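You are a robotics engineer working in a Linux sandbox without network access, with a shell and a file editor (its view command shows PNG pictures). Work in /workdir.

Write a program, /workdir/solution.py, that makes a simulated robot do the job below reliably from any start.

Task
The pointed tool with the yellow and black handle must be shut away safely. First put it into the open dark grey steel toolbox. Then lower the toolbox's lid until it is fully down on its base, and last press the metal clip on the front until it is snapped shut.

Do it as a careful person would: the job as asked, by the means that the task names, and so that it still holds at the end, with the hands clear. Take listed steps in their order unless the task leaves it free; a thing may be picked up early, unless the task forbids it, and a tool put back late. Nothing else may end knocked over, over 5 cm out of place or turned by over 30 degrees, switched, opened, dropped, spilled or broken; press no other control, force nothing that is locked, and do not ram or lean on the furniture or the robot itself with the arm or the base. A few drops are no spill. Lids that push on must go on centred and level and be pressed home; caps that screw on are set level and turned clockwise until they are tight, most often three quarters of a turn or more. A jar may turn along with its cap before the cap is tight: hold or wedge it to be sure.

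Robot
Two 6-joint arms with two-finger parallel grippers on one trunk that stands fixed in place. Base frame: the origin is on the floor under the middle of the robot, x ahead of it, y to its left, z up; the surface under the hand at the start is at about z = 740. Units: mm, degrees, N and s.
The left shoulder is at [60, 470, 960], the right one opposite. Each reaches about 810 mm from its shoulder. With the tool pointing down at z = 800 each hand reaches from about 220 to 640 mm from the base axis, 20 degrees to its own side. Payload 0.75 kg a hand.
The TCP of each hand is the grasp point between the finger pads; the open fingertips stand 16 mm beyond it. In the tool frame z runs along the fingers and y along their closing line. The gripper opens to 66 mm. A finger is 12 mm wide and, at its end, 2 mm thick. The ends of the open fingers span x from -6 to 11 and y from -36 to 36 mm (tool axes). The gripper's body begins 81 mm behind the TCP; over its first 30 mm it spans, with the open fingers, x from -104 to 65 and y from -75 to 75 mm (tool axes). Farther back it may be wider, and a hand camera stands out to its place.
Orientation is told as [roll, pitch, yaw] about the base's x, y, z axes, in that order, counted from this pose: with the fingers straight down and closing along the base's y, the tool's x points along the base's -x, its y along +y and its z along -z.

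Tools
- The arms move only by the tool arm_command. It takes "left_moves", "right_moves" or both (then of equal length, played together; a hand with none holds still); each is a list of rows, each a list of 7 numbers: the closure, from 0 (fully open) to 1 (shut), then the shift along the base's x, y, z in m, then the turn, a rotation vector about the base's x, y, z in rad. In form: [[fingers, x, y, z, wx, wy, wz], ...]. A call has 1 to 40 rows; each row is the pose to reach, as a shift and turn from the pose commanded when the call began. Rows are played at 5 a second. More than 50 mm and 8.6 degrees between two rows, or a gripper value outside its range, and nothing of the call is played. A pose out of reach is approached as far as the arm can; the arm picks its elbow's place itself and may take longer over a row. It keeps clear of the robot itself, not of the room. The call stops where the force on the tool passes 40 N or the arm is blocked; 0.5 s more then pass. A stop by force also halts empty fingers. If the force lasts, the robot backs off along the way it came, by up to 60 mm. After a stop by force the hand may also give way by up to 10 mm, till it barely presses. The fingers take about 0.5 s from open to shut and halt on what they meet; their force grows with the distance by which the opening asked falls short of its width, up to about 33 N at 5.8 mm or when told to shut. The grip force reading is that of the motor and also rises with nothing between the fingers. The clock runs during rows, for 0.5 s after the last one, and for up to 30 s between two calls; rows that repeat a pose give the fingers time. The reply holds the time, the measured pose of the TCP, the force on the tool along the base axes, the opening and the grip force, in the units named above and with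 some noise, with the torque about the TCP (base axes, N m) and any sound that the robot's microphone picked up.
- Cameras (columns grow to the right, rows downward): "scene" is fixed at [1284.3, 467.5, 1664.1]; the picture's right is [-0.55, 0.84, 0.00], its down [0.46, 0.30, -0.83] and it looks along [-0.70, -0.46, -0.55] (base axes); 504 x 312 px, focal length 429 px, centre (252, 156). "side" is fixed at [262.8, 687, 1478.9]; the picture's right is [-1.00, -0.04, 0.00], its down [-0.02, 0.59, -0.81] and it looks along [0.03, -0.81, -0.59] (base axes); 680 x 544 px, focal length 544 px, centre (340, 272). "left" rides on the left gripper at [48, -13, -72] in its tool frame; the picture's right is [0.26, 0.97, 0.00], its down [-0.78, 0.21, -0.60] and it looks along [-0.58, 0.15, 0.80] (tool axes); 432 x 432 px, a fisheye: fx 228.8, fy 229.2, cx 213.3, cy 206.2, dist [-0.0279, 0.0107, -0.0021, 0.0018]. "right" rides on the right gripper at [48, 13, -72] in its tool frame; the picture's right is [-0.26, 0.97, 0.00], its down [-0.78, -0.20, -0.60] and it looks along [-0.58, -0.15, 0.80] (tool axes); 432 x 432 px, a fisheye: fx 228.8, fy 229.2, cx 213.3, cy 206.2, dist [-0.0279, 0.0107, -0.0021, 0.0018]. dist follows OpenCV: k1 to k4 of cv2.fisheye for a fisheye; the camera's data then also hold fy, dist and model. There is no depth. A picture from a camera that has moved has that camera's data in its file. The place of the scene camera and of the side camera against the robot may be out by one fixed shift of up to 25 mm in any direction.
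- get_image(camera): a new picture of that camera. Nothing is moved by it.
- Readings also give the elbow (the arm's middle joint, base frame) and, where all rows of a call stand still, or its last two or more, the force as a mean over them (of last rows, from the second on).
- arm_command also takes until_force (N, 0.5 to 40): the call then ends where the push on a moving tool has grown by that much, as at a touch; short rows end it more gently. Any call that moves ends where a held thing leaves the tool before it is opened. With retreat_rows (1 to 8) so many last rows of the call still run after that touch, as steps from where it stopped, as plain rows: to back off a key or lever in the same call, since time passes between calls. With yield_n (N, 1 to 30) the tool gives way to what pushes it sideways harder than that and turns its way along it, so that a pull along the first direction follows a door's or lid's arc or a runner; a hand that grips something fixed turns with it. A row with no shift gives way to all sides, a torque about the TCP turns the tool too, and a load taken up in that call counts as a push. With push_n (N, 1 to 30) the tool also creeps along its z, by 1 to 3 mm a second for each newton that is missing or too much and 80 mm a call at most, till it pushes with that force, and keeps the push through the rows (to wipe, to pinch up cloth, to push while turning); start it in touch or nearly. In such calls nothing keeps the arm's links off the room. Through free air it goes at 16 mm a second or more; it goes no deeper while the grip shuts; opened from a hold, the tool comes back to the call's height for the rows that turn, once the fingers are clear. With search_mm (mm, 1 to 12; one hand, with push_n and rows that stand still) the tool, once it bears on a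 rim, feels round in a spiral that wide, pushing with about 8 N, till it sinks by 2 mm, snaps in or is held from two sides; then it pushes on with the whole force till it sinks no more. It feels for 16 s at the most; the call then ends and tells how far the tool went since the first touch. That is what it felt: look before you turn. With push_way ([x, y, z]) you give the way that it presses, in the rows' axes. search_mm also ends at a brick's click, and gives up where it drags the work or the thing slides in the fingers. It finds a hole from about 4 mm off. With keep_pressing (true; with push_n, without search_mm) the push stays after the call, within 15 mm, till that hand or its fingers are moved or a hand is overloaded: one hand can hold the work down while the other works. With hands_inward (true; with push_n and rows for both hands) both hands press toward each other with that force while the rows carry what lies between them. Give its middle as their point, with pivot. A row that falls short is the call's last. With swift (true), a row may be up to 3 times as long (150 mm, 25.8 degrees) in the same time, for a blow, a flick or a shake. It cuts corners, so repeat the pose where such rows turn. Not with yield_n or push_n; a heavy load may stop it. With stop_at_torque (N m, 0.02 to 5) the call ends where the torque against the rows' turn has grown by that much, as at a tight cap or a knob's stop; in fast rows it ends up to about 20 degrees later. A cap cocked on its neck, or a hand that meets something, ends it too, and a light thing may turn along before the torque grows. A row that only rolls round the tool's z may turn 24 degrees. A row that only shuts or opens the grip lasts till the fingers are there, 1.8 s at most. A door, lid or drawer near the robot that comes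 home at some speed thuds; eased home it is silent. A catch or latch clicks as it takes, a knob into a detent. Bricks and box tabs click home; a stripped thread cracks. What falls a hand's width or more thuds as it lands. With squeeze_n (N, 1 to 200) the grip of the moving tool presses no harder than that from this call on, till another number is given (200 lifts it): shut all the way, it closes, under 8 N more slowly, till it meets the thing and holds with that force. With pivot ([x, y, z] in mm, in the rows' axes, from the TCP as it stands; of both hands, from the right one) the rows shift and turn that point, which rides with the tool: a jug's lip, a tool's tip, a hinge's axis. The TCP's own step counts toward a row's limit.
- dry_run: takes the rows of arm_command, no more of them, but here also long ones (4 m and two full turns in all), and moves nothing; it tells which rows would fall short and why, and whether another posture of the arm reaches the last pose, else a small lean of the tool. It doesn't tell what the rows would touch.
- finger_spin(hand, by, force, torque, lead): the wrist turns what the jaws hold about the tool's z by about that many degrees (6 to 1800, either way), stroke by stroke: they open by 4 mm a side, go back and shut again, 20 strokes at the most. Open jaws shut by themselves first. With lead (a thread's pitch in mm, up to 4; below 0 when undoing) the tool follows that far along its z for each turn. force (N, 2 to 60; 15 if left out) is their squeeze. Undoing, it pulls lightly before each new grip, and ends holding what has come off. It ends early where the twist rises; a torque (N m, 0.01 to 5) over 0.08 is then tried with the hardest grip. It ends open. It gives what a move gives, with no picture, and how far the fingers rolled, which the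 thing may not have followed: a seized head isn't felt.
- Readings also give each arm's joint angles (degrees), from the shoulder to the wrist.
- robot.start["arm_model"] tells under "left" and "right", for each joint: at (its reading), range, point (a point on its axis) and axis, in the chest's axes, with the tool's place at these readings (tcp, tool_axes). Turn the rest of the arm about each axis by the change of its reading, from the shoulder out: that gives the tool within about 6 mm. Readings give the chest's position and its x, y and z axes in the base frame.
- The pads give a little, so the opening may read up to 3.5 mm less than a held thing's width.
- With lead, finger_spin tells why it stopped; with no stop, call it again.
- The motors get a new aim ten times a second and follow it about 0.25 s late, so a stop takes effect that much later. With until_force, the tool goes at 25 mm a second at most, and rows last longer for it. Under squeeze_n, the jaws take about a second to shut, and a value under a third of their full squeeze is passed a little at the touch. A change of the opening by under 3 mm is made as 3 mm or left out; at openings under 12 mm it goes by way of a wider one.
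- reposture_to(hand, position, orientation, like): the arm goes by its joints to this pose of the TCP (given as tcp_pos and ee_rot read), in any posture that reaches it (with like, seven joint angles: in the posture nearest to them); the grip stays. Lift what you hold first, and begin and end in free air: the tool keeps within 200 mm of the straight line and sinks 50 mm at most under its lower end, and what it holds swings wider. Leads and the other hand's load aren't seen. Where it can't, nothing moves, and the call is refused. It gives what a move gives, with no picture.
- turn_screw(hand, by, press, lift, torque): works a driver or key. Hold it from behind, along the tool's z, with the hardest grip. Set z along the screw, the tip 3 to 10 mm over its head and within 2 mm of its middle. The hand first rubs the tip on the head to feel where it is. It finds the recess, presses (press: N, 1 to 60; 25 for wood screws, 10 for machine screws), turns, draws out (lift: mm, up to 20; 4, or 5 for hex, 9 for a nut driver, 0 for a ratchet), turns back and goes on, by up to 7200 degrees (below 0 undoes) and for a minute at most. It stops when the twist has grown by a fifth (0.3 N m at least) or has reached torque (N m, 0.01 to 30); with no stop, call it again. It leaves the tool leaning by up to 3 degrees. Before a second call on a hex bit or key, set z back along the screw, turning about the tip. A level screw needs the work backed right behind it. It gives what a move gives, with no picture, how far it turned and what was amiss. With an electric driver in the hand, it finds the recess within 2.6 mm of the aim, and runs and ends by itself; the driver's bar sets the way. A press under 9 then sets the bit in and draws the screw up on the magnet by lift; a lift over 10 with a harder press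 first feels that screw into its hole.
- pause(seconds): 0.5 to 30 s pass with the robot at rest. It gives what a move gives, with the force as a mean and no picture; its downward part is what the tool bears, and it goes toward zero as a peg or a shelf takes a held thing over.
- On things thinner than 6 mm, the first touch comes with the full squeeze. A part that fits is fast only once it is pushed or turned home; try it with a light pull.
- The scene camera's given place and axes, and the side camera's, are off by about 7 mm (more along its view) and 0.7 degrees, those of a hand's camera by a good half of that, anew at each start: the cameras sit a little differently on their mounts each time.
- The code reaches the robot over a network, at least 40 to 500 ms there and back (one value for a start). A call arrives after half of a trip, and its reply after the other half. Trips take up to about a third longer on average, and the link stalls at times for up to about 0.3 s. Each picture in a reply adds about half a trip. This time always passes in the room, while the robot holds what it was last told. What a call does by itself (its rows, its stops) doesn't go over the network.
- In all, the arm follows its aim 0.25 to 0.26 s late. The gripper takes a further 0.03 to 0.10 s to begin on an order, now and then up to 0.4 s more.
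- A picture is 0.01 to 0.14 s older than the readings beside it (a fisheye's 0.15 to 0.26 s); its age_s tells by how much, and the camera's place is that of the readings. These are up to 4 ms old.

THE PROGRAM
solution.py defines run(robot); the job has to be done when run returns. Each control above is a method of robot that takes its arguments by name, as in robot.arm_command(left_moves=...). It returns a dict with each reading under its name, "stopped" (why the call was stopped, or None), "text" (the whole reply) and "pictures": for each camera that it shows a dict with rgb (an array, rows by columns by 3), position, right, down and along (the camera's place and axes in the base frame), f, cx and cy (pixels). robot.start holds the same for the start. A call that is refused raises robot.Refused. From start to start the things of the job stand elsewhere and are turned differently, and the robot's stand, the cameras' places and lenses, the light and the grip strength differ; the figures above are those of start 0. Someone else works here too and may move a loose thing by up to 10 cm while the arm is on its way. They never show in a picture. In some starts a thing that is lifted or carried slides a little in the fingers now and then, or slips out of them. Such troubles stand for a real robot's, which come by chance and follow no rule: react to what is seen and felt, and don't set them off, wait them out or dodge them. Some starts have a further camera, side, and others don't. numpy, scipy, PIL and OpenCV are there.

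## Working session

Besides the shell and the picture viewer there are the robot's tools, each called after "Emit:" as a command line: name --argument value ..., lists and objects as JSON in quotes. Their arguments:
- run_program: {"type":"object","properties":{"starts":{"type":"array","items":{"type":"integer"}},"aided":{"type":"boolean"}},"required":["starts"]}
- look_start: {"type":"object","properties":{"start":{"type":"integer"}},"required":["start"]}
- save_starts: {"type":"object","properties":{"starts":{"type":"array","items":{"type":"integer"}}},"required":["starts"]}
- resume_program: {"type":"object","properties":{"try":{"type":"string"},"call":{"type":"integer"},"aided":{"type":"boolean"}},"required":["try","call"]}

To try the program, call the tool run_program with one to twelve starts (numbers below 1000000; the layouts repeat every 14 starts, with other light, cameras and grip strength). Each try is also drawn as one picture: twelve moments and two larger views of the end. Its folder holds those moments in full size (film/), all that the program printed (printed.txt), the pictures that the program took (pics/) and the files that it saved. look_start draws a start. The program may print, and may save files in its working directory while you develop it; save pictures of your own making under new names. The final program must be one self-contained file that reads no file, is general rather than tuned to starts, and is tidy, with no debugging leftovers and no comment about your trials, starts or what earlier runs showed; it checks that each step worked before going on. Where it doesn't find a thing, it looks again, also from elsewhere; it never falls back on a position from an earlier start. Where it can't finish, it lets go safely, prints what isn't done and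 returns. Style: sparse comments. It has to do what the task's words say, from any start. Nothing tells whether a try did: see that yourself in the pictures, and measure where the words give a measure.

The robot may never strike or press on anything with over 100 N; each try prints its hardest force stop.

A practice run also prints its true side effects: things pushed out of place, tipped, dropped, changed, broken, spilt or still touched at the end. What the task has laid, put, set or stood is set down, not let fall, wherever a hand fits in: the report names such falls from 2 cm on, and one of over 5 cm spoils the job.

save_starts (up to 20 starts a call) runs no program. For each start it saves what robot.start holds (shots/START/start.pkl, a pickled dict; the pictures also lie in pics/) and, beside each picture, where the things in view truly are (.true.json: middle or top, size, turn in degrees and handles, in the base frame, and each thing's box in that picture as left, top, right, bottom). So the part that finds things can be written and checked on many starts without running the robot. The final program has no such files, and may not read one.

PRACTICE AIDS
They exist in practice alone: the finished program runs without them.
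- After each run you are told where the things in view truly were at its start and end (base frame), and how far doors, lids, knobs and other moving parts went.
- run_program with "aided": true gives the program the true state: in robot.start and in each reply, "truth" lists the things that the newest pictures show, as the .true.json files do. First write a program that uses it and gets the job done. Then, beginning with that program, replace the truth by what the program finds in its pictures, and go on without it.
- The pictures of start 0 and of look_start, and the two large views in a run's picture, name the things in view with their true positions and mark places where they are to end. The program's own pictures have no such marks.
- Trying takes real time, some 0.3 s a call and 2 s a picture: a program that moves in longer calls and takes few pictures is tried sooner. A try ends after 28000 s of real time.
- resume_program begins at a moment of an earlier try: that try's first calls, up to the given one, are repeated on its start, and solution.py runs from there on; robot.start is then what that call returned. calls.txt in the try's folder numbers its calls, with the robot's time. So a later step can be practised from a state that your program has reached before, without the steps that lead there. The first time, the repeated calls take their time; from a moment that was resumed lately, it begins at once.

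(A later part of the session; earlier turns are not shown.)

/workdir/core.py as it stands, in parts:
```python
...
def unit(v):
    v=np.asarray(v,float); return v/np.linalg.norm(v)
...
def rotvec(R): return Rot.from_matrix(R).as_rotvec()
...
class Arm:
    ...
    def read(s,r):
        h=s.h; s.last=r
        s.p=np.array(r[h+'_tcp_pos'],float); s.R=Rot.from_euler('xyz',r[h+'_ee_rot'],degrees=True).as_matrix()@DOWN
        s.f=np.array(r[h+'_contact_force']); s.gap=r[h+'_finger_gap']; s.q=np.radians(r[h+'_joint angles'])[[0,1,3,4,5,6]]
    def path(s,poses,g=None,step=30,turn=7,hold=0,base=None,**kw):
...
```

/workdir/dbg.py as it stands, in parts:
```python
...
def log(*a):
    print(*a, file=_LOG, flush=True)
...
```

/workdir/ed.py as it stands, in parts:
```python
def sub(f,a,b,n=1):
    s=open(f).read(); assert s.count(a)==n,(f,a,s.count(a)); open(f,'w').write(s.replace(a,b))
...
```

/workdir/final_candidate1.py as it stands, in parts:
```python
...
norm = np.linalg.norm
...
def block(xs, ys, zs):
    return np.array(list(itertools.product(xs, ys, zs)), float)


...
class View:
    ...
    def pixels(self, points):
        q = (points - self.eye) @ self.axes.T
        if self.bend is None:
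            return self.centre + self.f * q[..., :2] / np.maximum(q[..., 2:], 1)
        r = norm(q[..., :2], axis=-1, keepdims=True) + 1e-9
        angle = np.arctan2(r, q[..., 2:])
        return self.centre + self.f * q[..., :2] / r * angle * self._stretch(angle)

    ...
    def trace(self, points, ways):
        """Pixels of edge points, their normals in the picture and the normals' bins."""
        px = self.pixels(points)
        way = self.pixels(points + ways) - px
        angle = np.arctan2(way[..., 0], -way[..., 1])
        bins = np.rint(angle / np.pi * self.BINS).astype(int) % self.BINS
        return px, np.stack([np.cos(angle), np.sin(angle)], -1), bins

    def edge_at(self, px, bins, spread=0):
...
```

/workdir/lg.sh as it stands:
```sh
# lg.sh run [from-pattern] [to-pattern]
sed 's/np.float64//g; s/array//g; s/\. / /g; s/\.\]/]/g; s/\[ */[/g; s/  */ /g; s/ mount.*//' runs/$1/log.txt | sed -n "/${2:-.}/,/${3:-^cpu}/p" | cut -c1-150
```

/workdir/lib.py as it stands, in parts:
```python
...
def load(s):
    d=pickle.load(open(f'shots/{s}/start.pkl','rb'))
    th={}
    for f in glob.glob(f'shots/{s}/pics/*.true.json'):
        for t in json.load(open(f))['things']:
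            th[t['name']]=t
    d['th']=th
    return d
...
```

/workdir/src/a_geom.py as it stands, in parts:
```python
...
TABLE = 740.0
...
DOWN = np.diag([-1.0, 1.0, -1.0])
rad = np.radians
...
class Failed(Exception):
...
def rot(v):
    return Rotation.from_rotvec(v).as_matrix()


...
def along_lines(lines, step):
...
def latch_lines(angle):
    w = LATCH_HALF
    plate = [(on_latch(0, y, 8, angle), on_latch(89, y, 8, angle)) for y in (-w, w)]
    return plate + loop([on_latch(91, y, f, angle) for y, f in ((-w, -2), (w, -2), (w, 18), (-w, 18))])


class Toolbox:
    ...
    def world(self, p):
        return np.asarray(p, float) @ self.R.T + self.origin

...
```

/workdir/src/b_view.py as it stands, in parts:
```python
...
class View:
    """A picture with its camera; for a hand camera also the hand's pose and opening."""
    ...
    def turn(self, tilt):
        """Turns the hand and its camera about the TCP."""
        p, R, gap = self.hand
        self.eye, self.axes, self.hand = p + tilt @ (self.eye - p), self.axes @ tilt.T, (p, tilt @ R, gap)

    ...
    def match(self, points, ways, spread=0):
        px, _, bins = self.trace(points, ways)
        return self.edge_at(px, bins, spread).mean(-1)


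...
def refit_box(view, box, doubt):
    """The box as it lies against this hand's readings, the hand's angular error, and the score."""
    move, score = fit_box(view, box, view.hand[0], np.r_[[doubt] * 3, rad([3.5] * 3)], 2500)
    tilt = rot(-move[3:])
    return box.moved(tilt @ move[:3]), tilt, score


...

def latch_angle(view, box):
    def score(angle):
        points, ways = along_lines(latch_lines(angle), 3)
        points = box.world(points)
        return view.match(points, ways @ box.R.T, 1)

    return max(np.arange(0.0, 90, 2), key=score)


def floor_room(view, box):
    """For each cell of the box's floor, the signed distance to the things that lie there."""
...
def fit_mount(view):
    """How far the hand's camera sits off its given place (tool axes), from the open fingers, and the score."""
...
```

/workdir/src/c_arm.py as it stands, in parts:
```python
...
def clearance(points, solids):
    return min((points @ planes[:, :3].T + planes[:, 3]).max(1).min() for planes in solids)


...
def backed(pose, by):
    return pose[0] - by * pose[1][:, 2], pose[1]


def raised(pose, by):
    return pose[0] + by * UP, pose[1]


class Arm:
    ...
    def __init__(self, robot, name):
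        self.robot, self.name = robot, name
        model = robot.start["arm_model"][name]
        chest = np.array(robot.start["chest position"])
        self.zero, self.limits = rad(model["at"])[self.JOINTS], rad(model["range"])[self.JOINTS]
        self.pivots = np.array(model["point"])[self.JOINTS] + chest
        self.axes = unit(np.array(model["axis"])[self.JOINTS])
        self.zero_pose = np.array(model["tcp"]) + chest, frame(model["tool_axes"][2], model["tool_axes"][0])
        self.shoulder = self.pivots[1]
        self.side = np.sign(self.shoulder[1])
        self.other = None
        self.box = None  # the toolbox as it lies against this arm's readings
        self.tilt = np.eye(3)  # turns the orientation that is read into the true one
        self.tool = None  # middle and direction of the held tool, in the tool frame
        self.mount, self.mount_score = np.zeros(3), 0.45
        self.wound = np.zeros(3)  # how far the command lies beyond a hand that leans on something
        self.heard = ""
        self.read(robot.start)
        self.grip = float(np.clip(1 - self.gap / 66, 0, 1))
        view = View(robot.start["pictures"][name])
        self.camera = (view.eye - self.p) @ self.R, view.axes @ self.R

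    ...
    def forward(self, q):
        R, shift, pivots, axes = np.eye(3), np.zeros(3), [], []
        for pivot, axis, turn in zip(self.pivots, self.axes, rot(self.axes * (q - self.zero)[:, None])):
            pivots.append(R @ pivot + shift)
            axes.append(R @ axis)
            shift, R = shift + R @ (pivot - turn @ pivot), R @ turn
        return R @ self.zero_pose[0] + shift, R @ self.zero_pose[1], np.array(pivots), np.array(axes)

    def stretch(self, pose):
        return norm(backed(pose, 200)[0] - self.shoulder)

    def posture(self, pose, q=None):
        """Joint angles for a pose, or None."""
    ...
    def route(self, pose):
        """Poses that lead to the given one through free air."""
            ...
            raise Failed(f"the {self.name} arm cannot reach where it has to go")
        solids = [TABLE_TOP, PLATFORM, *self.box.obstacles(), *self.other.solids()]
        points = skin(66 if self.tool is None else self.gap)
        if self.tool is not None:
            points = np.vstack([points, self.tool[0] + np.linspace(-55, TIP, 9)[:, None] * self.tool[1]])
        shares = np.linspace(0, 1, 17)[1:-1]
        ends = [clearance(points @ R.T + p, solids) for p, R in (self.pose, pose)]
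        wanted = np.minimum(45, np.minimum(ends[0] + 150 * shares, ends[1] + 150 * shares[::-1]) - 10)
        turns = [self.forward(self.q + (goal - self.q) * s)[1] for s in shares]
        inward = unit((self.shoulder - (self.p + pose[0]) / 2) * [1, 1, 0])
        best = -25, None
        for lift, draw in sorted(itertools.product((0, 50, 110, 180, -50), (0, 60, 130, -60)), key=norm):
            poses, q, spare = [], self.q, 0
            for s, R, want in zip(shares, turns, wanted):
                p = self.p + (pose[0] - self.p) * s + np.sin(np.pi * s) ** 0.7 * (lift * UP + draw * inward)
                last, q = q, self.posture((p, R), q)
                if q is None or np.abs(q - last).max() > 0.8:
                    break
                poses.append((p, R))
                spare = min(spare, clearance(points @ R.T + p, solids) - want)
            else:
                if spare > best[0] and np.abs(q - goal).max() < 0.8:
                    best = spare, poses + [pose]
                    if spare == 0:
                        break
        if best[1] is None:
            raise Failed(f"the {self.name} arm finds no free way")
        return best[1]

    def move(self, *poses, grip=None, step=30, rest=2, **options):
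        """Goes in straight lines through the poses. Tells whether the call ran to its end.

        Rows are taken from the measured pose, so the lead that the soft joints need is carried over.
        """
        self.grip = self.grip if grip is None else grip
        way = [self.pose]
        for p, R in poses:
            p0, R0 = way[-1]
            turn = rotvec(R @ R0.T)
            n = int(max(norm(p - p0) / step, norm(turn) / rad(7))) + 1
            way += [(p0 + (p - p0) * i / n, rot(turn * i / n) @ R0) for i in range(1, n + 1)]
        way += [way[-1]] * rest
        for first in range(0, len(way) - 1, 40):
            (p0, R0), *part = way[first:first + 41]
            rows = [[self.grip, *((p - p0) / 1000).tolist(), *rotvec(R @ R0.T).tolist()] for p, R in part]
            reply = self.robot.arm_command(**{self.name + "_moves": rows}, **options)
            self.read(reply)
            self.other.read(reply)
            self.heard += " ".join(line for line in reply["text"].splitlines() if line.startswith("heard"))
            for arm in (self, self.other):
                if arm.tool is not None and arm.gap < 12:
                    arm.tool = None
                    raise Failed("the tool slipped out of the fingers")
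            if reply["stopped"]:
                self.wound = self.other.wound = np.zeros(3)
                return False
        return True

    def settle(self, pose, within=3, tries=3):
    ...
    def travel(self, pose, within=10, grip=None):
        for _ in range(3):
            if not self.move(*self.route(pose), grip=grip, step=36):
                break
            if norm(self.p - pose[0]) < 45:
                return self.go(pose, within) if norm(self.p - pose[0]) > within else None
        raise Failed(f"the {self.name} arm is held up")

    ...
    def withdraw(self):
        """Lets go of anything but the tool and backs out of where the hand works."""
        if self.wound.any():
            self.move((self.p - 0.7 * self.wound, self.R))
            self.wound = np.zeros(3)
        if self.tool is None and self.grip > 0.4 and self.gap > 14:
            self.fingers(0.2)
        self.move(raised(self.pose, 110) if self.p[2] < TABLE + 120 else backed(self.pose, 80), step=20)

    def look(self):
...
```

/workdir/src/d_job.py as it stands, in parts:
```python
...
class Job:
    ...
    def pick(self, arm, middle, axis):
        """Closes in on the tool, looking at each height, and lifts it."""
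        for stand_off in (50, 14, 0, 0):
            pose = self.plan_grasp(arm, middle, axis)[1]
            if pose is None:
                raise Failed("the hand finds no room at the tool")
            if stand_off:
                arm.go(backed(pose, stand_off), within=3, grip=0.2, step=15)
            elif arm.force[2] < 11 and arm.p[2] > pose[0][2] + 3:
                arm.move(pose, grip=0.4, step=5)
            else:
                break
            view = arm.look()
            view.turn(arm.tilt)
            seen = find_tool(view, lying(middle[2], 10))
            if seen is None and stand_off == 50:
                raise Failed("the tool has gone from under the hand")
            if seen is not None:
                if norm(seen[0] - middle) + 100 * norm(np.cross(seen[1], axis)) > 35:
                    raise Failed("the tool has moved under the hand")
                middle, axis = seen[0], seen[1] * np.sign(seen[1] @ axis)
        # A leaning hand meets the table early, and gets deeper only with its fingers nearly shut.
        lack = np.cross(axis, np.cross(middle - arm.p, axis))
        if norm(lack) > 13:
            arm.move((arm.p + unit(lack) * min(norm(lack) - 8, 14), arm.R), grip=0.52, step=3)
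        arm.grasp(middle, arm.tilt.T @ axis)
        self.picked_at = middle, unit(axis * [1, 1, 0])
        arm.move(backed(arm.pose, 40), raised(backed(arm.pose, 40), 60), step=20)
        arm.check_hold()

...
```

View /workdir/runs/034_start2708/film.png

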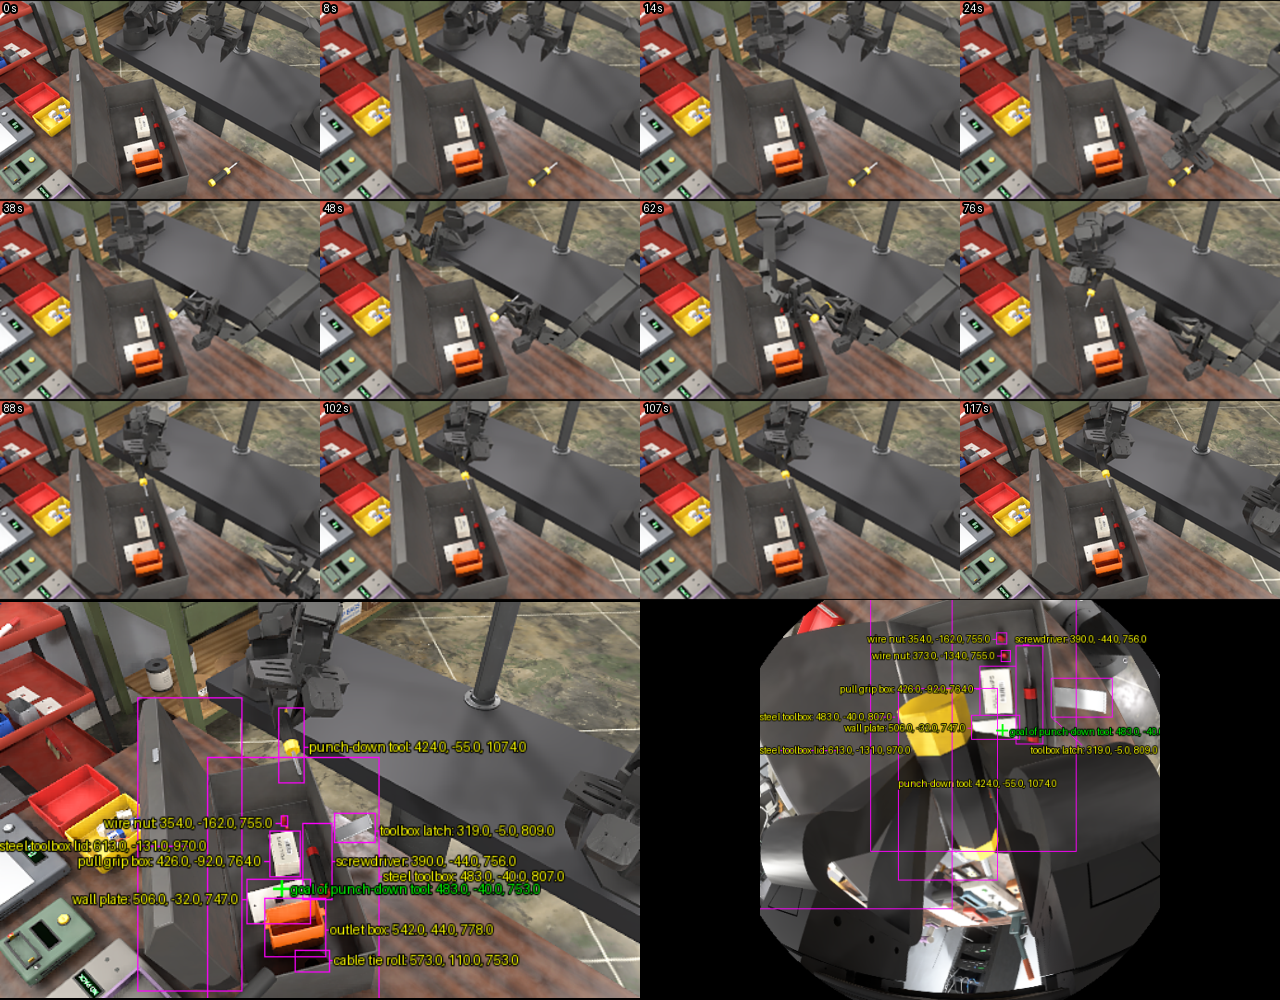

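```bash
cd /workdir && cat > /tmp/a.py <<'E'
import pickle, numpy as np
from scipy.spatial.transform import Rotation as Ro
np.set_printoptions(suppress=True, precision=1, linewidth=200)
start,rec=pickle.load(open('runs/034_start2708/rec.pkl','rb'))
print(start['arm_model']['right']['range'])
for n,k,kw,r in rec:
    if n in (34,35,36,38):
        print('---',n,k,{a:b for a,b in kw.items() if 'moves' not in a})
        for key in ('right_moves',):
            if key in kw:
                rows=np.array(kw[key]); print(len(rows))
                for x in rows[::2]: print('  ',x[1:4]*1000,np.degrees(x[4:]))
                print('  last',rows[-1][1:4]*1000,np.degrees(rows[-1][4:]))
        print('\n'.join(l for l in r['text'].splitlines() if not l.startswith(('left','chest')))[:1200])
E
python3 /tmp/a.py
```

```text
[[-175.0, 175.0], [-104.0, 70.0], [0.0, 0.0], [2.0, 178.0], [-175.0, 175.0], [-105.0, 126.0], [-175.0, 175.0]]
--- 34 get_image {'camera': 'right'}
taken
--- 35 arm_command {}
40
   [-0.1 -5.2 10.8] [-0.9 -4.7  1.9]
   [ -0.2 -15.5  32.4] [ -2.8 -14.    5.6]
   [ -0.3 -25.8  44.7] [ -4.1 -23.2   9.6]
   [ -0.4 -36.1  55.5] [ -5.2 -32.4  14. ]
   [ -0.5 -46.4  64.9] [ -6.1 -41.4  18.5]
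   [ -0.6 -56.7  72. ] [ -6.5 -50.2  23.5]
   [ -0.7 -67.   78.2] [ -6.7 -58.9  28.7]
   [ -0.8 -77.3  83.3] [ -6.6 -67.4  34.2]
   [ -0.9 -87.6  86.4] [ -6.  -75.5  40.1]
   [ -1.  -97.9  88.6] [ -5.1 -83.4  46.3]
   [  -1.2 -108.2   89.8] [ -3.9 -91.   52.8]
   [  -1.3 -118.5   89. ] [ -2.2 -98.1  59.7]
   [  -1.4 -128.9   87.2] [  -0.  -104.7   66.9]
   [  -1.5 -139.2   84.4] [   2.4 -111.    74.5]
   [  -1.6 -149.5   79.7] [   5.6 -116.5   82.5]
   [  -1.7 -159.8   74. ] [   9.1 -121.3   90.8]
   [  -1.8 -170.1   67.2] [  13.2 -125.5   99.5]
   [  -1.9 -180.4   58.6] [  18.  -128.5  108.7]
   [  -2.  -190.7   48.8] [  23.3 -130.5  118.1]
   [  -2.1 -201.    38.1] [ -27.4  123.4 -120.1]
  last [  -2.2 -206.2   31.6] [ -29.3  118.1 -119.6]
time_s: 75.5
right_tcp_pos: [426.9, -96.8, 1015.7]
right_ee_rot: [-0.6, 7.3, 25.5]
right_contact_force: [16.9, 15.0, 12.6]
right_ft_torque: [0.32, -0.17, 0.0]
right_finger_gap: 21.1
right_grip_force: 33.3
right_joint angles: [44.8, 58.5, 0.0, 2.0, 2.3, 126.6, 20.5]
right_elbow: [263.9, -268.0, 1066.0]
right joints allow a turn about the tool's z of: [150.0, -190.0]
--- 36 arm_command {}
9
   [-0.1 -5.2 -6.5] [-1.7 -1.9  4. ]
   [ -0.2 -15.5 -20.9] [-5.5 -5.4 11.9]
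   [ -0.3 -25.8 -36.7] [-9.5 -8.6 19.7]
   [ -0.4 -41.2 -74.4] [-16.4 -12.7  31. ]
   [ -0.4 -41.2 -74.4] [-16.4 -12.7  31. ]
  last [ -0.4 -41.2 -74.4] [-16.4 -12.7  31. ]
time_s: 78.0
right_tcp_pos: [445.0, -112.7, 958.0]
right_ee_rot: [-14.2, 15.9, 49.4]
right_contact_force: [17.1, 19.8, 9.9]
right_mean force: [17.7, 18.77, 11.38]
right_ft_torque: [0.22, -0.11, 0.1]
right_finger_gap: 21.1
right_grip_force: 33.7
right_joint angles: [48.3, 65.6, 0.0, 2.1, -18.2, 126.7, -12.2]
right_elbow: [257.9, -247.9, 1029.9]
right joints allow a turn about the tool's z of: [170.0, -170.0]
--- 38 arm_command {}
6
   [-0.2  7.3 18.6] [0. 0. 0.]
   [-0.7 21.8 55.9] [0. 0. 0.]
   [-1.  29.  74.6] [0. 0. 0.]
  last [-1.  29.  74.6] [0. 0. 0.]
time_s: 81.7
right_tcp_pos: [432.5, -101.4, 990.1]
right_ee_rot: [-17.1, 14.6, 55.3]
right_contact_force: [10.6, 11.5, -2.2]
right_mean force: [11.55, 12.24, -2.98]
right_ft_torque: [0.34, -0.2, 0.19]
right_finger_gap: 21.1
right_grip_force: 32.9
right_joint angles: [51.5, 62.3, 0.0, 2.3, -22.7, 126.6, -17.9]
right_elbow: [243.1, -240.9, 1047.1]
right joints allow a turn about the tool's z of: [180.0, -160.0]
```

```bash
cd /workdir && cat > mock.py <<'E'
import pickle, glob, types, numpy as np
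np.set_printoptions(suppress=True, precision=1, linewidth=200)
def load():
    S = types.ModuleType('S'); exec(''.join(open(f).read() for f in sorted(glob.glob('src/*.py'))), S.__dict__); return S
def arms(S, start):
    s0 = pickle.load(open('shots/0/start.pkl', 'rb'))
    r = types.SimpleNamespace(start={**start, 'pictures': s0['pictures']}, Refused=RuntimeError)
    l, rt = S.Arm(r, 'left'), S.Arm(r, 'right'); l.other, rt.other = rt, l
    return l, rt
E
cat > /tmp/b.py <<'E'
import sys; sys.path.insert(0,'/workdir')
from mock import *
S=load()
start,rec=pickle.load(open('runs/034_start2708/rec.pkl','rb'))
L,R=arms(S,start)
R.read(rec[32][3]); L.read(rec[32][3])
p0,R0=R.pose; q=R.q
print('start',np.degrees(q))
for n in (34,35):
    rows=np.array(rec[n][2]['right_moves'])
    for i,x in enumerate(rows):
        pose=p0+x[1:4]*1000,S.rot(x[4:])@R0
        q2=R.posture(pose,q)
        if i%2==1 or i==len(rows)-1: print(n+1,i,pose[0],pose[1][:,2]*100,round(R.stretch(pose)),None if q2 is None else np.degrees(q2))
        if q2 is not None:q=q2
    p0,R0=pose
E
python3 /tmp/b.py
```

```text
start [ 44.1  48.   70.6 109.   57.5 140.2]
35 1 [413.5  84.1 991.2] [-17.9  98.1  -7.2] 531 [ 42.6  45.3  69.1 100.4  58.9 139.1]
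35 3 [ 413.4   73.8 1008.1] [-22.9  96.4 -13.3] 537 [ 41.3  43.4  66.7  92.3  61.1 137.6]
35 5 [ 413.3   63.5 1020.4] [-27.1  94.2 -19.7] 543 [ 40.3  42.2  63.9  85.   63.8 135.2]
35 7 [ 413.2   53.2 1029.8] [-31.1  91.4 -26. ] 551 [ 39.3  41.6  60.7  78.6  67.2 132.1]
35 9 [ 413.1   42.9 1038. ] [-34.4  88.1 -32.6] 558 [ 38.6  41.3  57.1  72.7  71.  128.5]
35 11 [ 412.9   32.6 1045.2] [-36.7  84.3 -39.3] 566 [ 38.1  41.2  53.3  67.2  74.9 124.3]
35 13 [ 412.8   22.2 1050.3] [-38.8  80.  -45.8] 573 [ 37.7  41.6  49.1  62.4  79.2 119.7]
35 15 [ 412.7   11.9 1054.5] [-39.9  75.3 -52.3] 580 [ 37.5  42.1  44.9  57.8  83.5 114.5]
35 17 [ 412.6    1.6 1057.6] [-40.2  70.2 -58.8] 586 [ 37.4  42.6  40.8  53.4  87.7 108.8]
35 19 [ 412.5   -8.7 1058.8] [-40.   64.7 -64.8] 591 [ 37.5  43.5  36.7  49.3  92.  102.6]
35 21 [ 412.4  -19.  1059. ] [-39.   59.  -70.7] 595 [37.7 44.1 33.2 45.2 96.  95.8]
35 23 [ 412.3  -29.3 1058.2] [-37.1  53.1 -76.2] 597 [38.1 44.3 30.8 41.  99.3 88.4]
35 25 [ 412.2  -39.6 1055.4] [-34.8  46.8 -81.2] 598 [ 38.6  44.3  29.4  36.7 102.1  80.2]
35 27 [ 412.1  -49.9 1051.7] [-31.7  40.5 -85.8] 597 [ 39.2  43.3  30.2  32.  103.6  71.2]
35 29 [ 412.   -60.2 1046.9] [-27.8  34.2 -89.8] 594 [ 40.   41.4  33.1  27.  103.7  61.7]
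35 31 [ 411.8  -70.5 1040.2] [-23.6  27.6 -93.2] 590 [ 40.8  39.3  36.8  21.9 103.   52.2]
35 33 [ 411.7  -80.8 1032.5] [-18.7  21.1 -95.9] 584 [ 41.7  36.9  41.7  16.7 101.1  42.9]
35 35 [ 411.6  -91.1 1023.8] [-13.1  14.9 -98. ] 576 [42.7 34.3 47.1 11.6 98.4 34. ]
35 37 [ 411.5 -101.5 1013.1] [ -7.5   8.4 -99.4] 567 [43.8 32.  52.5  6.5 95.3 25.9]
35 39 [ 411.4 -111.8 1001.2] [  -1.3    2.3 -100. ] 555 [45.  29.8 58.3  1.4 91.6 18.4]
36 1 [ 411.3 -122.1  988.3] [  5.4  -3.5 -99.8] 542 [46.2 27.7 64.3 -3.6 87.5 11.7]
36 3 [ 411.2 -132.4  972.4] [ 12.   -9.4 -98.8] 527 [47.5 26.1 70.2 -8.8 83.1  6. ]
36 5 [ 411.  -145.3  945.7] [ 20.6 -16.1 -96.5] 505 [ 49.1  24.9  78.2 -15.5  76.7   0.3]
36 7 [ 411.  -153.   926.8] [ 25.9 -19.7 -94.6] 491 [ 50.   24.7  83.1 -19.8  72.4  -2.1]
36 8 [ 411.  -153.   926.8] [ 25.9 -19.7 -94.6] 491 [ 50.   24.7  83.1 -19.8  72.4  -2.1]
```

```bash
cd /workdir && cat > /tmp/c.py <<'E'
import sys; sys.path.insert(0,'/workdir')
from mock import *
S=load()
out=[];tot=0
for d in sorted(glob.glob('runs/02[4-9]_*')+glob.glob('runs/03[014]_*')):
    try: start,rec=pickle.load(open(d+'/rec.pkl','rb'))
    except Exception: continue
    if 'arm_model' not in start: continue
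    tot+=1
    A=dict(zip(('left','right'),arms(S,start)))
    for n,k,kw,r in rec:
        if k!='arm_command': continue
        for name,a in A.items():
            if name+'_moves' in kw:
                rows=np.array(kw[name+'_moves']); p0,R0=a.pose
                st=[a.stretch((p0+x[1:4]*1000,S.rot(x[4:])@R0)) for x in rows]
                if max(st)>572: out.append((round(max(st)),d[5:],n,name[0],len(rows),round(a.stretch(a.pose)),round(st[-1])))
        for a in A.values(): a.read(r)
print(tot,'runs',len(out),'calls over 572')
for o in sorted(out,reverse=True):
    if '2708' not in o[1] or o[2]<37: print(o,end=' ')
E
python3 /tmp/c.py; python3 - <<'E'
from PIL import Image, ImageDraw
import numpy as np, os
os.chdir('/workdir')
items=[(2506,"109_left"),(2506,"122_left"),(2506,"125_right"),(2506,"147_right")]
out=Image.new("RGB",(4*330,330))
for i,(s,n) in enumerate(items):
    im=Image.open(f"runs/033_start{s}/pics/{n}.png").convert("RGB").crop((51,0,381,330))
    im=Image.fromarray((255*(np.asarray(im)/255.)**0.7).astype(np.uint8))
    ImageDraw.Draw(im).text((4,4),f"{s} {n}",fill=(0,255,0))
    out.paste(im,(330*i,0))
out.save("chk/det033b.png")
E
```

```text
39 runs 38 calls over 572
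(598, '034_start2708', 36, 'r', 9, 604, 537) (598, '034_start2708', 35, 'r', 40, 526, 555) (596, '031_start62', 40, 'r', 40, 526, 552) (593, '034_start2506', 9, 'l', 18, 606, 452) (592, '026_start51', 9, 'l', 18, 606, 452) (591, '026_start50', 42, 'r', 40, 530, 547) (590, '031_start68', 9, 'l', 18, 601, 491) (589, '026_start59', 37, 'r', 40, 555, 515) (588, '031_start88', 9, 'l', 18, 594, 394) (586, '028_start45', 38, 'r', 40, 564, 524) (585, '031_start71', 9, 'l', 34, 591, 452) (585, '026_start53', 35, 'r', 40, 509, 553) (584, '026_start57', 9, 'l', 34, 589, 465) (583, '034_start2607', 9, 'l', 18, 594, 462) (583, '031_start63', 48, 'r', 40, 500, 551) (583, '026_start55', 9, 'l', 18, 599, 406) (582, '028_start59', 9, 'l', 34, 588, 477) (582, '026_start59', 9, 'l', 34, 588, 477) (582, '026_start58', 10, 'l', 18, 595, 409) (581, '028_start59', 44, 'r', 40, 551, 516) (579, '028_start45', 9, 'l', 34, 585, 470) (578, '031_start67', 62, 'r', 40, 504, 550) (577, '031_start67', 9, 'l', 34, 582, 494) (577, '031_start65', 24, 'r', 40, 510, 453) (576, '031_start63', 9, 'l', 18, 589, 468) (575, '031_start65', 9, 'l', 18, 587, 445) (574, '028_start87', 42, 'r', 40, 536, 514) (573, '031_start88', 62, 'r', 3, 571, 573) (573, '028_start74', 9, 'l', 18, 586, 444) (572, '031_start88', 64, 'r', 3, 574, 572) 
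```

View /workdir/chk/det033b.png

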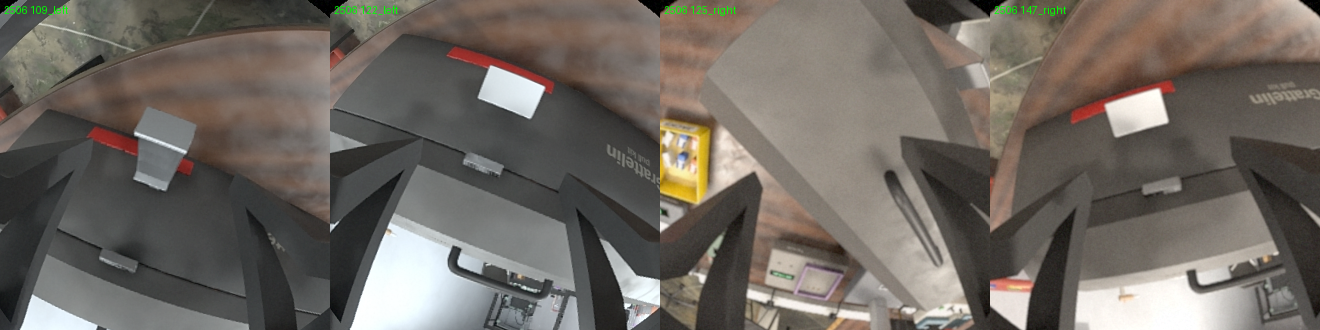

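```bash
cd /workdir && cat res.py ed.py; sed -n 86,108p runs/033_start2506/calls.txt | awk '{printf "%s:%s:%s  ",$1,$2,substr($4,1,1)}'; echo; sh lg.sh 034_start2607 "TOOL \[" "== pick" | head -24
```

```text
def resumed(robot, o, yaw, lid=LID_OPEN, tilt=(0, 0, 0)):
    robot.start = dict(robot.start)
    robot.start['pictures'] = {n: robot.get_image(camera=n)['pictures'][n] for n in ('left', 'right')}
    job = Job(robot)
    for a in job.arms: a.box = Toolbox(o, rad(yaw), lid); a.tilt = rot(rad(tilt))
    return job
def sub(f,a,b,n=1):
    s=open(f).read(); assert s.count(a)==n,(f,a,s.count(a)); open(f,'w').write(s.replace(a,b))
A,B,C,D='src/a_geom.py','src/b_view.py','src/c_arm.py','src/d_job.py'
86:199.8:a  87:201.9:a  88:206.5:a  89:211.9:a  90:214.1:a  91:216.1:a  92:220.6:a  93:222.0:a  94:223.6:a  95:223.9:g  96:225.6:g  97:230.6:a  98:230.9:g  99:232.5:g  100:235.4:a  101:236.8:a  102:238.6:a  103:240.3:a  104:241.7:a  105:243.2:a  106:244.6:a  107:246.1:a  108:250.7:a  
 TOOL [419 177 749] [100 6 2] 1.5 0
 9 l t20 p[390 172 889] err[-3 -0 4] gap66 F[2 -1 6] oF[-1 -5 1] st458 q[44 22 93 -4 64 48]
 BOX 10 left [467 -113 735] yaw -37.0 tilt [-2.4 3.2 0.5] [(105, 0.0)]
 TOOL [437 186 752] [100 -3 3] 5.7 [-47.8 12.6 137 ]
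 11 l t22 p[405 186 810] err[-1 1 1] gap53 F[0 0 5] oF[-2 -4 0] st419 q[44 27 104 -16 42 53]
 TOOL [431 182 754] [100 -5 4] 10.3 [-16.7 -3.8 59.6]
 13 l t24 p[405 186 774] err[-4 2 -2] gap53 F[-10 2 5] oF[-2 -5 0] st419 q[44 32 104 -17 38 54]
 14 l t26 p[408 182 776] err[1 0 -0] gap53 F[-11 3 5] oF[-1 -5 1] st422 q[44 32 103 -17 38 54]
 TOOL [435 184 752] [100 -1 3] 3.6 [-22.1 3 28.8]
 16 l t28 p[412 182 759] err[-1 -3 -1] gap40 F[-11 -0 5] oF[-1 -5 -1] st426 q[44 35 102 -18 37 56]
 TOOL [436 184 753] [100 -1 1] 3.4 [-21.6 2.3 10.3]
 18 l t30 p[413 182 759] err[0 0 0] gap21 F[-8 0 6] oF[-2 -4 1] st427 q[44 35 102 -18 37 57]
 19 l t32 p[405 183 842] err[-1 2 -16] gap21 F[0 1 -10] oF[-1 -4 0] st432 q[45 25 100 -15 50 52]
 TOOL [429 183 835] [100 -2 3] 2.1 [-22.7 0.4 11.7]
 HELD left [-22.7 0 11.7] [-98 0 18]
== pick None
 TOOL [416 81 985] [100 -4 0] 1.0 [-23 0.7 12.7]
 HELD left [-23 0 12.7] [-97 -0 23]
 25 r t52 p[424 -49 980] err[0 -3 -5] gap66 F[-5 -14 4] oF[-4 -1 3] st422 q[32 30 103 114 66 132]
 TOOL [400 105 975] [100 1 -2] 5.1 [-26.9 4 153.5]
 27 r t54 p[416 51 976] err[-1 3 0] gap66 F[-2 -18 4] oF[-5 -1 3] st480 q[42 39 86 117 57 137]
 28 r t55 p[416 51 976] err[-1 3 0] gap66 F[0 3 4] oF[-5 -1 4] st480 q[42 39 86 117 57 137]
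 29 r t56 p[416 48 976] err[0 0 0] gap66 F[-0 3 4] oF[-4 -1 3] st479 q[42 39 87 117 58 137]
 TOOL [409 109 979] [99 10 0] 7.1 [-6.3 -3.2 61.9]
```

```bash
cd /workdir && cat > /tmp/d.py <<'E'
import sys,json; sys.path.insert(0,'/workdir')
from mock import *
from PIL import Image
S=load()
el=[]
for d in sorted(glob.glob('runs/02[4-9]_*')+glob.glob('runs/03[014]_*')):
    try: start,rec=pickle.load(open(d+'/rec.pkl','rb'))
    except Exception: continue
    el.append((start['left_joint angles'][3],start['right_joint angles'][3]))
print('start elbows',sorted(e[0] for e in el)[:12],sorted(e[1] for e in el)[:4])
start,rec=pickle.load(open('runs/034_start2506/rec.pkl','rb'))
L,R=arms(S,start)
s0=pickle.load(open('shots/0/start.pkl','rb'))
r0=types.SimpleNamespace(start=s0)
cam={n:S.Arm(r0,n).camera for n in('left','right')}
def view(f):
    j=json.load(open(f[:-3]+'json')); j['rgb']=np.array(Image.open(f).convert('RGB'))
    v=S.View(j); c=cam['left' if 'left' in f else 'right']
    Rr=S.rot(S.rotvec(v.axes.T@c[1])); p=v.eye-Rr@c[0]
    return j,(p,Rr,66.)
for n,guess in (('109_left',70),('122_left',12),('138_left',12),('147_right',45),('158_right',12),('175_left',12)):
    j,hand=view(f'runs/033_start2506/pics/{n}.png')
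    m,_=S.fit_mount(S.View(j,hand)); v=S.View(j,hand,m)
    box,tilt,sc=S.refit_box(v,S.Toolbox([483,-140,740],S.rad(-35),0,guess),12); v.turn(tilt)
    def score(a):
        p,w=S.along_lines(S.latch_lines(a),3); return v.match(box.world(p),w@box.R.T,1)
    print(n,round(sc,2),box.origin,np.degrees(S.rotvec(tilt)),S.latch_angle(v,box),[int(100*score(a)) for a in range(0,80,4)])
E
python3 /tmp/d.py
cat > solution.py <<'E'
import numpy as np
def run(robot):
    s = robot.start
    print(s['left_finger_gap'], s['left_tcp_pos'], s['left_ee_rot'], s['left_contact_force'])
    robot.get_image(camera='left')
    for i in range(3):
        r = robot.arm_command(left_moves=[[1, 0, 0, 0.012, 0, 0, 0], [1, 0, 0, 0.025, 0, 0, 0], [1, 0, 0, 0.025, 0, 0, 0]])
        print(r['left_finger_gap'], r['left_tcp_pos'], r['stopped'])
    robot.get_image(camera='left')
E
```

```text
start elbows [15.5, 15.7, 27.5, 27.6, 33.9, 34.5, 34.8, 36.4, 37.7, 38.9, 38.9, 38.9] [50.8, 55.4, 58.5, 59.4]
109_left 0.55 [ 482.1 -131.5  740. ] [-0.4  0.2  1.5] 70.0 [15, 15, 17, 18, 14, 15, 10, 8, 10, 11, 18, 14, 4, 11, 22, 27, 31, 49, 43, 39]
122_left 0.42 [ 488.7 -131.4  741.2] [-1.4  0.5 -0.1] 6.0 [17, 20, 16, 14, 18, 13, 14, 14, 9, 3, 19, 15, 8, 17, 17, 17, 12, 13, 11, 10]
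138_left 0.49 [ 491.  -136.3  741.7] [-1.  -0.  -0.1] 42.0 [22, 22, 22, 27, 22, 22, 23, 28, 21, 27, 33, 20, 12, 8, 17, 13, 12, 13, 10, 7]
147_right 0.45 [ 491.2 -152.3  739.5] [-3.8 -4.4  0.2] 50.0 [16, 17, 23, 16, 14, 19, 13, 14, 26, 21, 24, 23, 31, 32, 28, 30, 20, 15, 12, 13]
158_right 0.49 [ 474.3 -143.8  740.1] [-2.  -0.5 -1.7] 18.0 [33, 38, 36, 40, 49, 31, 22, 25, 13, 13, 17, 6, 11, 13, 7, 3, 5, 4, 3, 3]
175_left 0.52 [ 489.9 -135.2  738.8] [-0.3  1.5 -1.3] 18.0 [36, 38, 41, 42, 46, 38, 33, 32, 26, 20, 16, 13, 10, 9, 11, 14, 14, 7, 13, 10]
```

Emit:
resume_program --try "033_start2607" --call 18

```text
start 2607: the program ran to its end; ended at 35 s after 5 calls; force stops 0; side effects: tool is still touched; picture: runs/035_start2607/film.png
truly, at the start (base frame, mm): punch-down tool middle [467.0, 195.0, 752.0], turned 4.0 degrees; steel toolbox middle [461.0, -104.0, 807.0], turned -127.0 degrees; steel toolbox lid middle [588.0, -200.0, 970.0], turned to 105.0 degrees (shut 0.0, open 105.0); toolbox latch middle [299.0, -63.0, 809.0], turned to 70.0 degrees (shut 0.0, open 70.0); wire nut middle [348.0, -194.0, 755.0], turned -126.0 degrees; wire nut middle [328.0, -221.0, 755.0], turned -121.0 degrees; pull grip box middle [402.0, -154.0, 764.0], turned -129.0 degrees; screwdriver middle [368.0, -105.0, 756.0], turned -128.0 degrees; outlet box middle [523.0, -23.0, 778.0], turned -127.0 degrees
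truly, at the end (base frame, mm): punch-down tool middle [464.0, 194.0, 800.0], turned 3.0 degrees; steel toolbox middle [461.0, -104.0, 807.0], turned -127.0 degrees; steel toolbox lid middle [588.0, -200.0, 970.0], turned to 105.0 degrees (shut 0.0, open 105.0); toolbox latch middle [299.0, -63.0, 809.0], turned to 70.0 degrees (shut 0.0, open 70.0); cable tie roll middle [557.0, 42.0, 753.0], turned -128.0 degrees; white test lead middle [551.0, 374.0, 743.0]; outlet box middle [523.0, -23.0, 778.0], turned -127.0 degrees; pull grip box middle [402.0, -154.0, 764.0], turned -129.0 degrees; screwdriver middle [368.0, -105.0, 756.0], turned -128.0 degrees; wire nut middle [348.0, -194.0, 755.0], turned -126.0 degrees; wire nut middle [328.0, -221.0, 755.0], turned -121.0 degrees; green test lead middle [621.0, 374.0, 743.0]; wall plate middle [485.0, -97.0, 747.0], turned -125.0 degrees; white lead first plug middle [572.0, 498.0, 746.0], turned 0.0 degrees; white lead second plug middle [532.0, 523.0, 746.0], turned 0.0 degrees; insert press power switch middle [734.0, 22.0, 795.0], turned to -24.0 degrees (shut -24.0, open 24.0)
truly, parts that move: steel toolbox lid turns from 0 (shut) to 105 (open) degrees: 105 at the start, 105 to 105 on the way, 105 at the end; toolbox latch turns from 0 (shut) to 70 (open) degrees: 70 at the start, 70 to 70 on the way, 70 at the end; insert press power switch turns from -24 (shut) to 24 (open) degrees: -24 at the start, -24 to -24 on the way, -24 at the end
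21.0 [412.1, 183.3, 758.7] [2.7, -13.1, -2.2] [-8.3, 5.9, 5.3]
21.2 [408.6, 186.8, 768.9] None
21.0 [408.7, 186.2, 792.6] None
21.0 [410.1, 185.4, 816.8] None
```

```bash
cd /workdir && cp final_candidate1.py solution.py && cat > /tmp/e.py <<'E'
import sys,json,re,os; sys.path.insert(0,'/workdir')
from mock import *
from PIL import Image
S=load()
data=[]
for d in sorted(glob.glob('runs/02[4-9]_*')+glob.glob('runs/03[014]_*')):
    if not os.path.exists(d+'/log.txt'): continue
    last=None
    for l in open(d+'/log.txt'):
        m=re.match(r'\s+BOX (\d+) (\w+)',l)
        if m: last=m.groups()
        m=re.match(r'\s+LATCH ([\d.]+)',l)
        if m:
            f=f'{d}/fit_{int(last[0]):03d}_{last[1]}.pkl'
            if os.path.exists(f): data.append((f[5:],pickle.load(open(f,'rb'))))
start,rec=pickle.load(open('runs/034_start2506/rec.pkl','rb'))
s0=pickle.load(open('shots/0/start.pkl','rb'))
r0=types.SimpleNamespace(start=s0)
cam={n:S.Arm(r0,n).camera for n in('left','right')}
for n,guess in (('122_left',12),('138_left',12),('147_right',45),('158_right',12),('175_left',12)):
    f=f'runs/033_start2506/pics/{n}.png'
    j=json.load(open(f[:-3]+'json')); j['rgb']=np.array(Image.open(f).convert('RGB'))
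    v=S.View(j); c=cam['left' if 'left' in f else 'right']
    Rr=S.rot(S.rotvec(v.axes.T@c[1])); hand=(v.eye-Rr@c[0],Rr,66.)
    m,_=S.fit_mount(S.View(j,hand)); v=S.View(j,hand,m)
    box,tilt,sc=S.refit_box(v,S.Toolbox([483,-140,740],S.rad(-35),0,guess),12); v.turn(tilt)
    data.append((n,(v.rgb,v.eye,v.axes,v.f,v.centre,v.bend,v.hand,box.origin,box.yaw,0,guess)))
pickle.dump(data,open('/tmp/latch.pkl','wb')); print(len(data))
E
python3 /tmp/e.py; cat > /tmp/f.py <<'E'
import sys; sys.path.insert(0,'/workdir')
from mock import *
S=load()
data=pickle.load(open('/tmp/latch.pkl','rb'))
def mk(t):
    v=S.View.__new__(S.View); v.rgb,v.eye,v.axes,v.f,v.centre,v.bend,v.hand=t[:7]; v.size=np.array(v.rgb.shape[1::-1]); v._edges={}
    return v,S.Toolbox(t[7],t[8],t[9],t[10])
angles=np.arange(0.,90,2)
def old(v,box):
    out=[]
    for a in angles:
        p,w=S.along_lines(S.latch_lines(a),3); out.append(v.match(box.world(p),w@box.R.T,1))
    return np.array(out)
def new(v,box):
    out=[]
    shifts=S.block((-3,0,3),np.arange(-4,5,2),(0,))
    for a in angles:
        p,w=S.along_lines(S.latch_lines(a),3); w=w@box.R.T
        P=box.world(p+shifts[:,None])
        px,_,bins=v.trace(P,w)
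        L=S.norm(v.pixels(P+w)-px,axis=-1)
        out.append(((v.edge_at(px,bins,1)*L).sum(1)/L.sum(1)).max())
    return np.array(out)
rows=[]
for name,t in data:
    v,box=mk(t); r=[name,t[10]]
    for f in (old,new):
        s=f(v,box); a=angles[s.argmax()]; rival=s[np.abs(angles-a)>20].max()
        r+=[a,round(float(s.max()),2),round(float(s.max()-rival),2)]
    rows.append(r)
for r in rows:
    if abs(r[2]-r[5])>6 or min(r[4],r[7])<0.08 or '/' not in r[0]: print(*r)
x=np.array([r[1:] for r in rows],float)
for g in (70,12,0):
    m=x[:,0]==g
    print(g,m.sum(),'old',np.percentile(x[m,1],[0,10,50,90,100]),'margin',100*np.percentile(x[m,3],[0,10,50]),'new',np.percentile(x[m,4],[0,10,50,90,100]),'margin',100*np.percentile(x[m,6],[0,10,50]))
E
python3 /tmp/f.py
```

```text
139
122_left 12 6.0 0.23 0.04 40.0 0.55 0.28
138_left 12 42.0 0.4 0.12 42.0 0.64 0.32
147_right 45 50.0 0.42 0.18 46.0 0.69 0.41
158_right 12 18.0 0.51 0.34 18.0 0.59 0.3
175_left 12 18.0 0.48 0.31 18.0 0.5 0.17
70 33 old [70. 70. 70. 70. 70.] margin [16.  20.4 29. ] new [70. 72. 72. 72. 74.] margin [16. 19. 25.]
12 46 old [ 6. 11. 14. 18. 42.] margin [ 4.  23.5 34. ] new [12. 12. 16. 19. 42.] margin [17.  23.  29.5]
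0 35 old [ 0.  0.  2.  4. 10.] margin [15.  19.8 26. ] new [ 0.  2.  4.  4. 10.] margin [16.  20.4 27. ]
```

```bash
cd /workdir && mkdir -p src_v1 && cp src/*.py src_v1/ && python3 - <<'E'
from ed import *
sub(B,'''def latch_angle(view, box):
    def score(angle):
        points, ways = along_lines(latch_lines(angle), 3)
        points = box.world(points)
        return view.match(points, ways @ box.R.T, 1)
''','''def latch_angle(view, box):
    shifts = block((-3, 0, 3), np.arange(-4, 5, 2), (0,))[:, None]

    def score(angle):
        points, ways = along_lines(latch_lines(angle), 3)
        points, ways = box.world(points + shifts), ways @ box.R.T
        px, _, bins = view.trace(points, ways)
        lengths = norm(view.pixels(points + ways) - px, axis=-1)
        return np.average(view.edge_at(px, bins, 1), axis=1, weights=lengths).max()
''')
sub(C,'''        turns = [self.forward(self.q + (goal - self.q) * s)[1] for s in shares]
''','''        reach = np.maximum(560, np.maximum(self.stretch(self.pose) - 80 * shares, self.stretch(pose) - 80 * shares[::-1]))
        turns = [self.forward(self.q + (goal - self.q) * s)[1] for s in shares]
'''.replace('''np.maximum(560, np.maximum(self.stretch(self.pose) - 80 * shares, self.stretch(pose) - 80 * shares[::-1]))''',
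 '''np.maximum(self.stretch(self.pose) - 80 * shares, self.stretch(pose) - 80 * shares[::-1]).clip(560)'''))
sub(C,"for s, R, want in zip(shares, turns, wanted):","for s, R, want, most in zip(shares, turns, wanted, reach):")
sub(C,"spare = min(spare, clearance(points @ R.T + p, solids) - want)","spare = min(spare, clearance(points @ R.T + p, solids) - want, most - self.stretch((p, R)))")
sub(C,'''            reply = self.robot.arm_command(**{self.name + "_moves": rows}, **options)
            self.read(reply)
            self.other.read(reply)
            self.heard += " ".join(line for line in reply["text"].splitlines() if line.startswith("heard"))
            for arm in (self, self.other):
                if arm.tool is not None and arm.gap < 12:
                    arm.tool = None
                    raise Failed("the tool slipped out of the fingers")
            if reply["stopped"]:
                self.wound = self.other.wound = np.zeros(3)
                return False
        return True
''','''            if not self.ran(self.robot.arm_command(**{self.name + "_moves": rows}, **options)):
                return False
        return True

    def bend_elbow(self):
        """Draws the hand in by the joints, as a straight elbow can stay locked in straight-line moves."""
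        p = self.p + 70 * unit((self.shoulder - self.p) * [1, 1, 0])
        q = self.posture((p, self.R))
        if q is not None:
            angles = Rotation.from_matrix(self.R @ DOWN).as_euler("xyz", degrees=True)
            self.ran(self.robot.reposture_to(hand=self.name, position=p.tolist(), orientation=angles.tolist(),
                                             like=np.insert(np.degrees(q), 2, 0).tolist()))
''')
sub(C,'''    def move(self, *poses, grip=None, step=30, rest=2, **options):
''','''    def ran(self, reply):
        """Takes in the reply to a move, and tells whether the move ran to its end."""
        self.read(reply)
        self.other.read(reply)
        self.withdrawn = False
        self.heard += " ".join(line for line in reply["text"].splitlines() if line.startswith("heard"))
        for arm in (self, self.other):
            if arm.tool is not None and arm.gap < 12:
                arm.tool = None
                raise Failed("the tool slipped out of the fingers")
        if reply["stopped"]:
            self.wound = self.other.wound = np.zeros(3)
        return not reply["stopped"]

    def move(self, *poses, grip=None, step=30, rest=2, **options):
''')
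sub(C,'''        for _ in range(3):
            if not self.move(*self.route(pose), grip=grip, step=36):
''','''        for _ in range(3):
            if self.q[2] < rad(20):
                self.bend_elbow()
            if not self.move(*self.route(pose), grip=grip, step=36):
''')
sub(C,'''        self.heard = ""
        self.read(robot.start)
''','''        self.heard = ""
        self.withdrawn = True
        self.read(robot.start)
''')
sub(C,'''        self.move(raised(self.pose, 110) if self.p[2] < TABLE + 120 else backed(self.pose, 80), step=20)
''','''        if not self.withdrawn:
            self.move(raised(self.pose, 110) if self.p[2] < TABLE + 120 else backed(self.pose, 80), step=20)
            self.withdrawn = True
''')
sub(D,"        if norm(lack) > 13:\n","        if norm(lack) > 10.5:\n")
E
cat > /tmp/g.py <<'E'
import sys,re,os,time; sys.path.insert(0,'/workdir')
from mock import *
S=load()
res=[];tot=0;t0=time.process_time()
for d in sorted(glob.glob('runs/02[4-9]_*')+glob.glob('runs/03[014]_*')):
    try: start,rec=pickle.load(open(d+'/rec.pkl','rb'))
    except Exception: continue
    A=dict(zip(('left','right'),arms(S,start)))
    ev={};n=0
    for l in open(d+'/log.txt'):
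        m=re.match(r'\s+BOX (\d+) (\w+) \[(.*?)\] yaw (\S+)',l)
        if m: n=int(m[1]); ev.setdefault(n,[]).append(('box',m[2],[float(x) for x in m[3].split()],float(m[4])))
        m=re.match(r' (\d+) [lr] t',l)
        if m: n=int(m[1])
        if l.startswith('== lower_lid'): ev.setdefault(n,[]).append(('lid',))
        m=re.match(r'\s+HELD (\w+) \[(.*?)\] \[(.*?)\]',l)
        if m: ev.setdefault(n,[]).append(('held',m[1],np.array(m[2].split(),float),S.unit(np.array(m[3].split(),float))))
    lid=105; skip=False
    for i,(n,k,kw,r) in enumerate(rec):
        if k=='arm_command':
            name=[x for x in A if x+'_moves' in kw][0]; a=A[name]; rows=np.array(kw[name+'_moves'])
            if skip: skip=len(rows)==40
            elif len(rows)>=18 and len(kw)==1 and a.box is not None:
                pose=a.pose; j=i
                while True:
                    x=rec[j][2][name+'_moves'][-1]; pose=pose[0]+np.array(x[1:4])*1000,S.rot(x[4:])@pose[1]
                    if len(rec[j][2][name+'_moves'])<40 or name+'_moves' not in rec[j+1][2]: break
                    j+=1; skip=True
                tot+=1
                try:
                    w=a.route(pose); res.append((round(max(a.stretch(p) for p in w[:-1])),d[5:],n,name[0],round(a.stretch(a.pose)),round(a.stretch(pose))))
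                except S.Failed as e: print('FAIL',d,n,name,e,round(a.stretch(a.pose)),round(a.stretch(pose)),a.p,pose[0])
            for b in A.values():
                b.read(r)
                if b.gap>30 or b.gap<12: b.tool=None
        for e in ev.get(n,[]):
            if e[0]=='box': A[e[1]].box=S.Toolbox(e[2],S.rad(e[3]),lid)
            if e[0]=='lid':
                lid=0
                for b in A.values(): b.box.lid=0
            if e[0]=='held': A[e[1]].tool=e[2],e[3]
print(tot,'routes',time.process_time()-t0)
print([x for x in sorted(res,reverse=True) if x[0]>562 and x[4]<575])
E
python3 /tmp/g.py 2>&1 | cut -c1-400 | tail -30
```

```text
574 routes 35.046317961
[(564, '026_start52', 5, 'r', 570, 511), (563, '031_start72', 24, 'r', 492, 429)]
```

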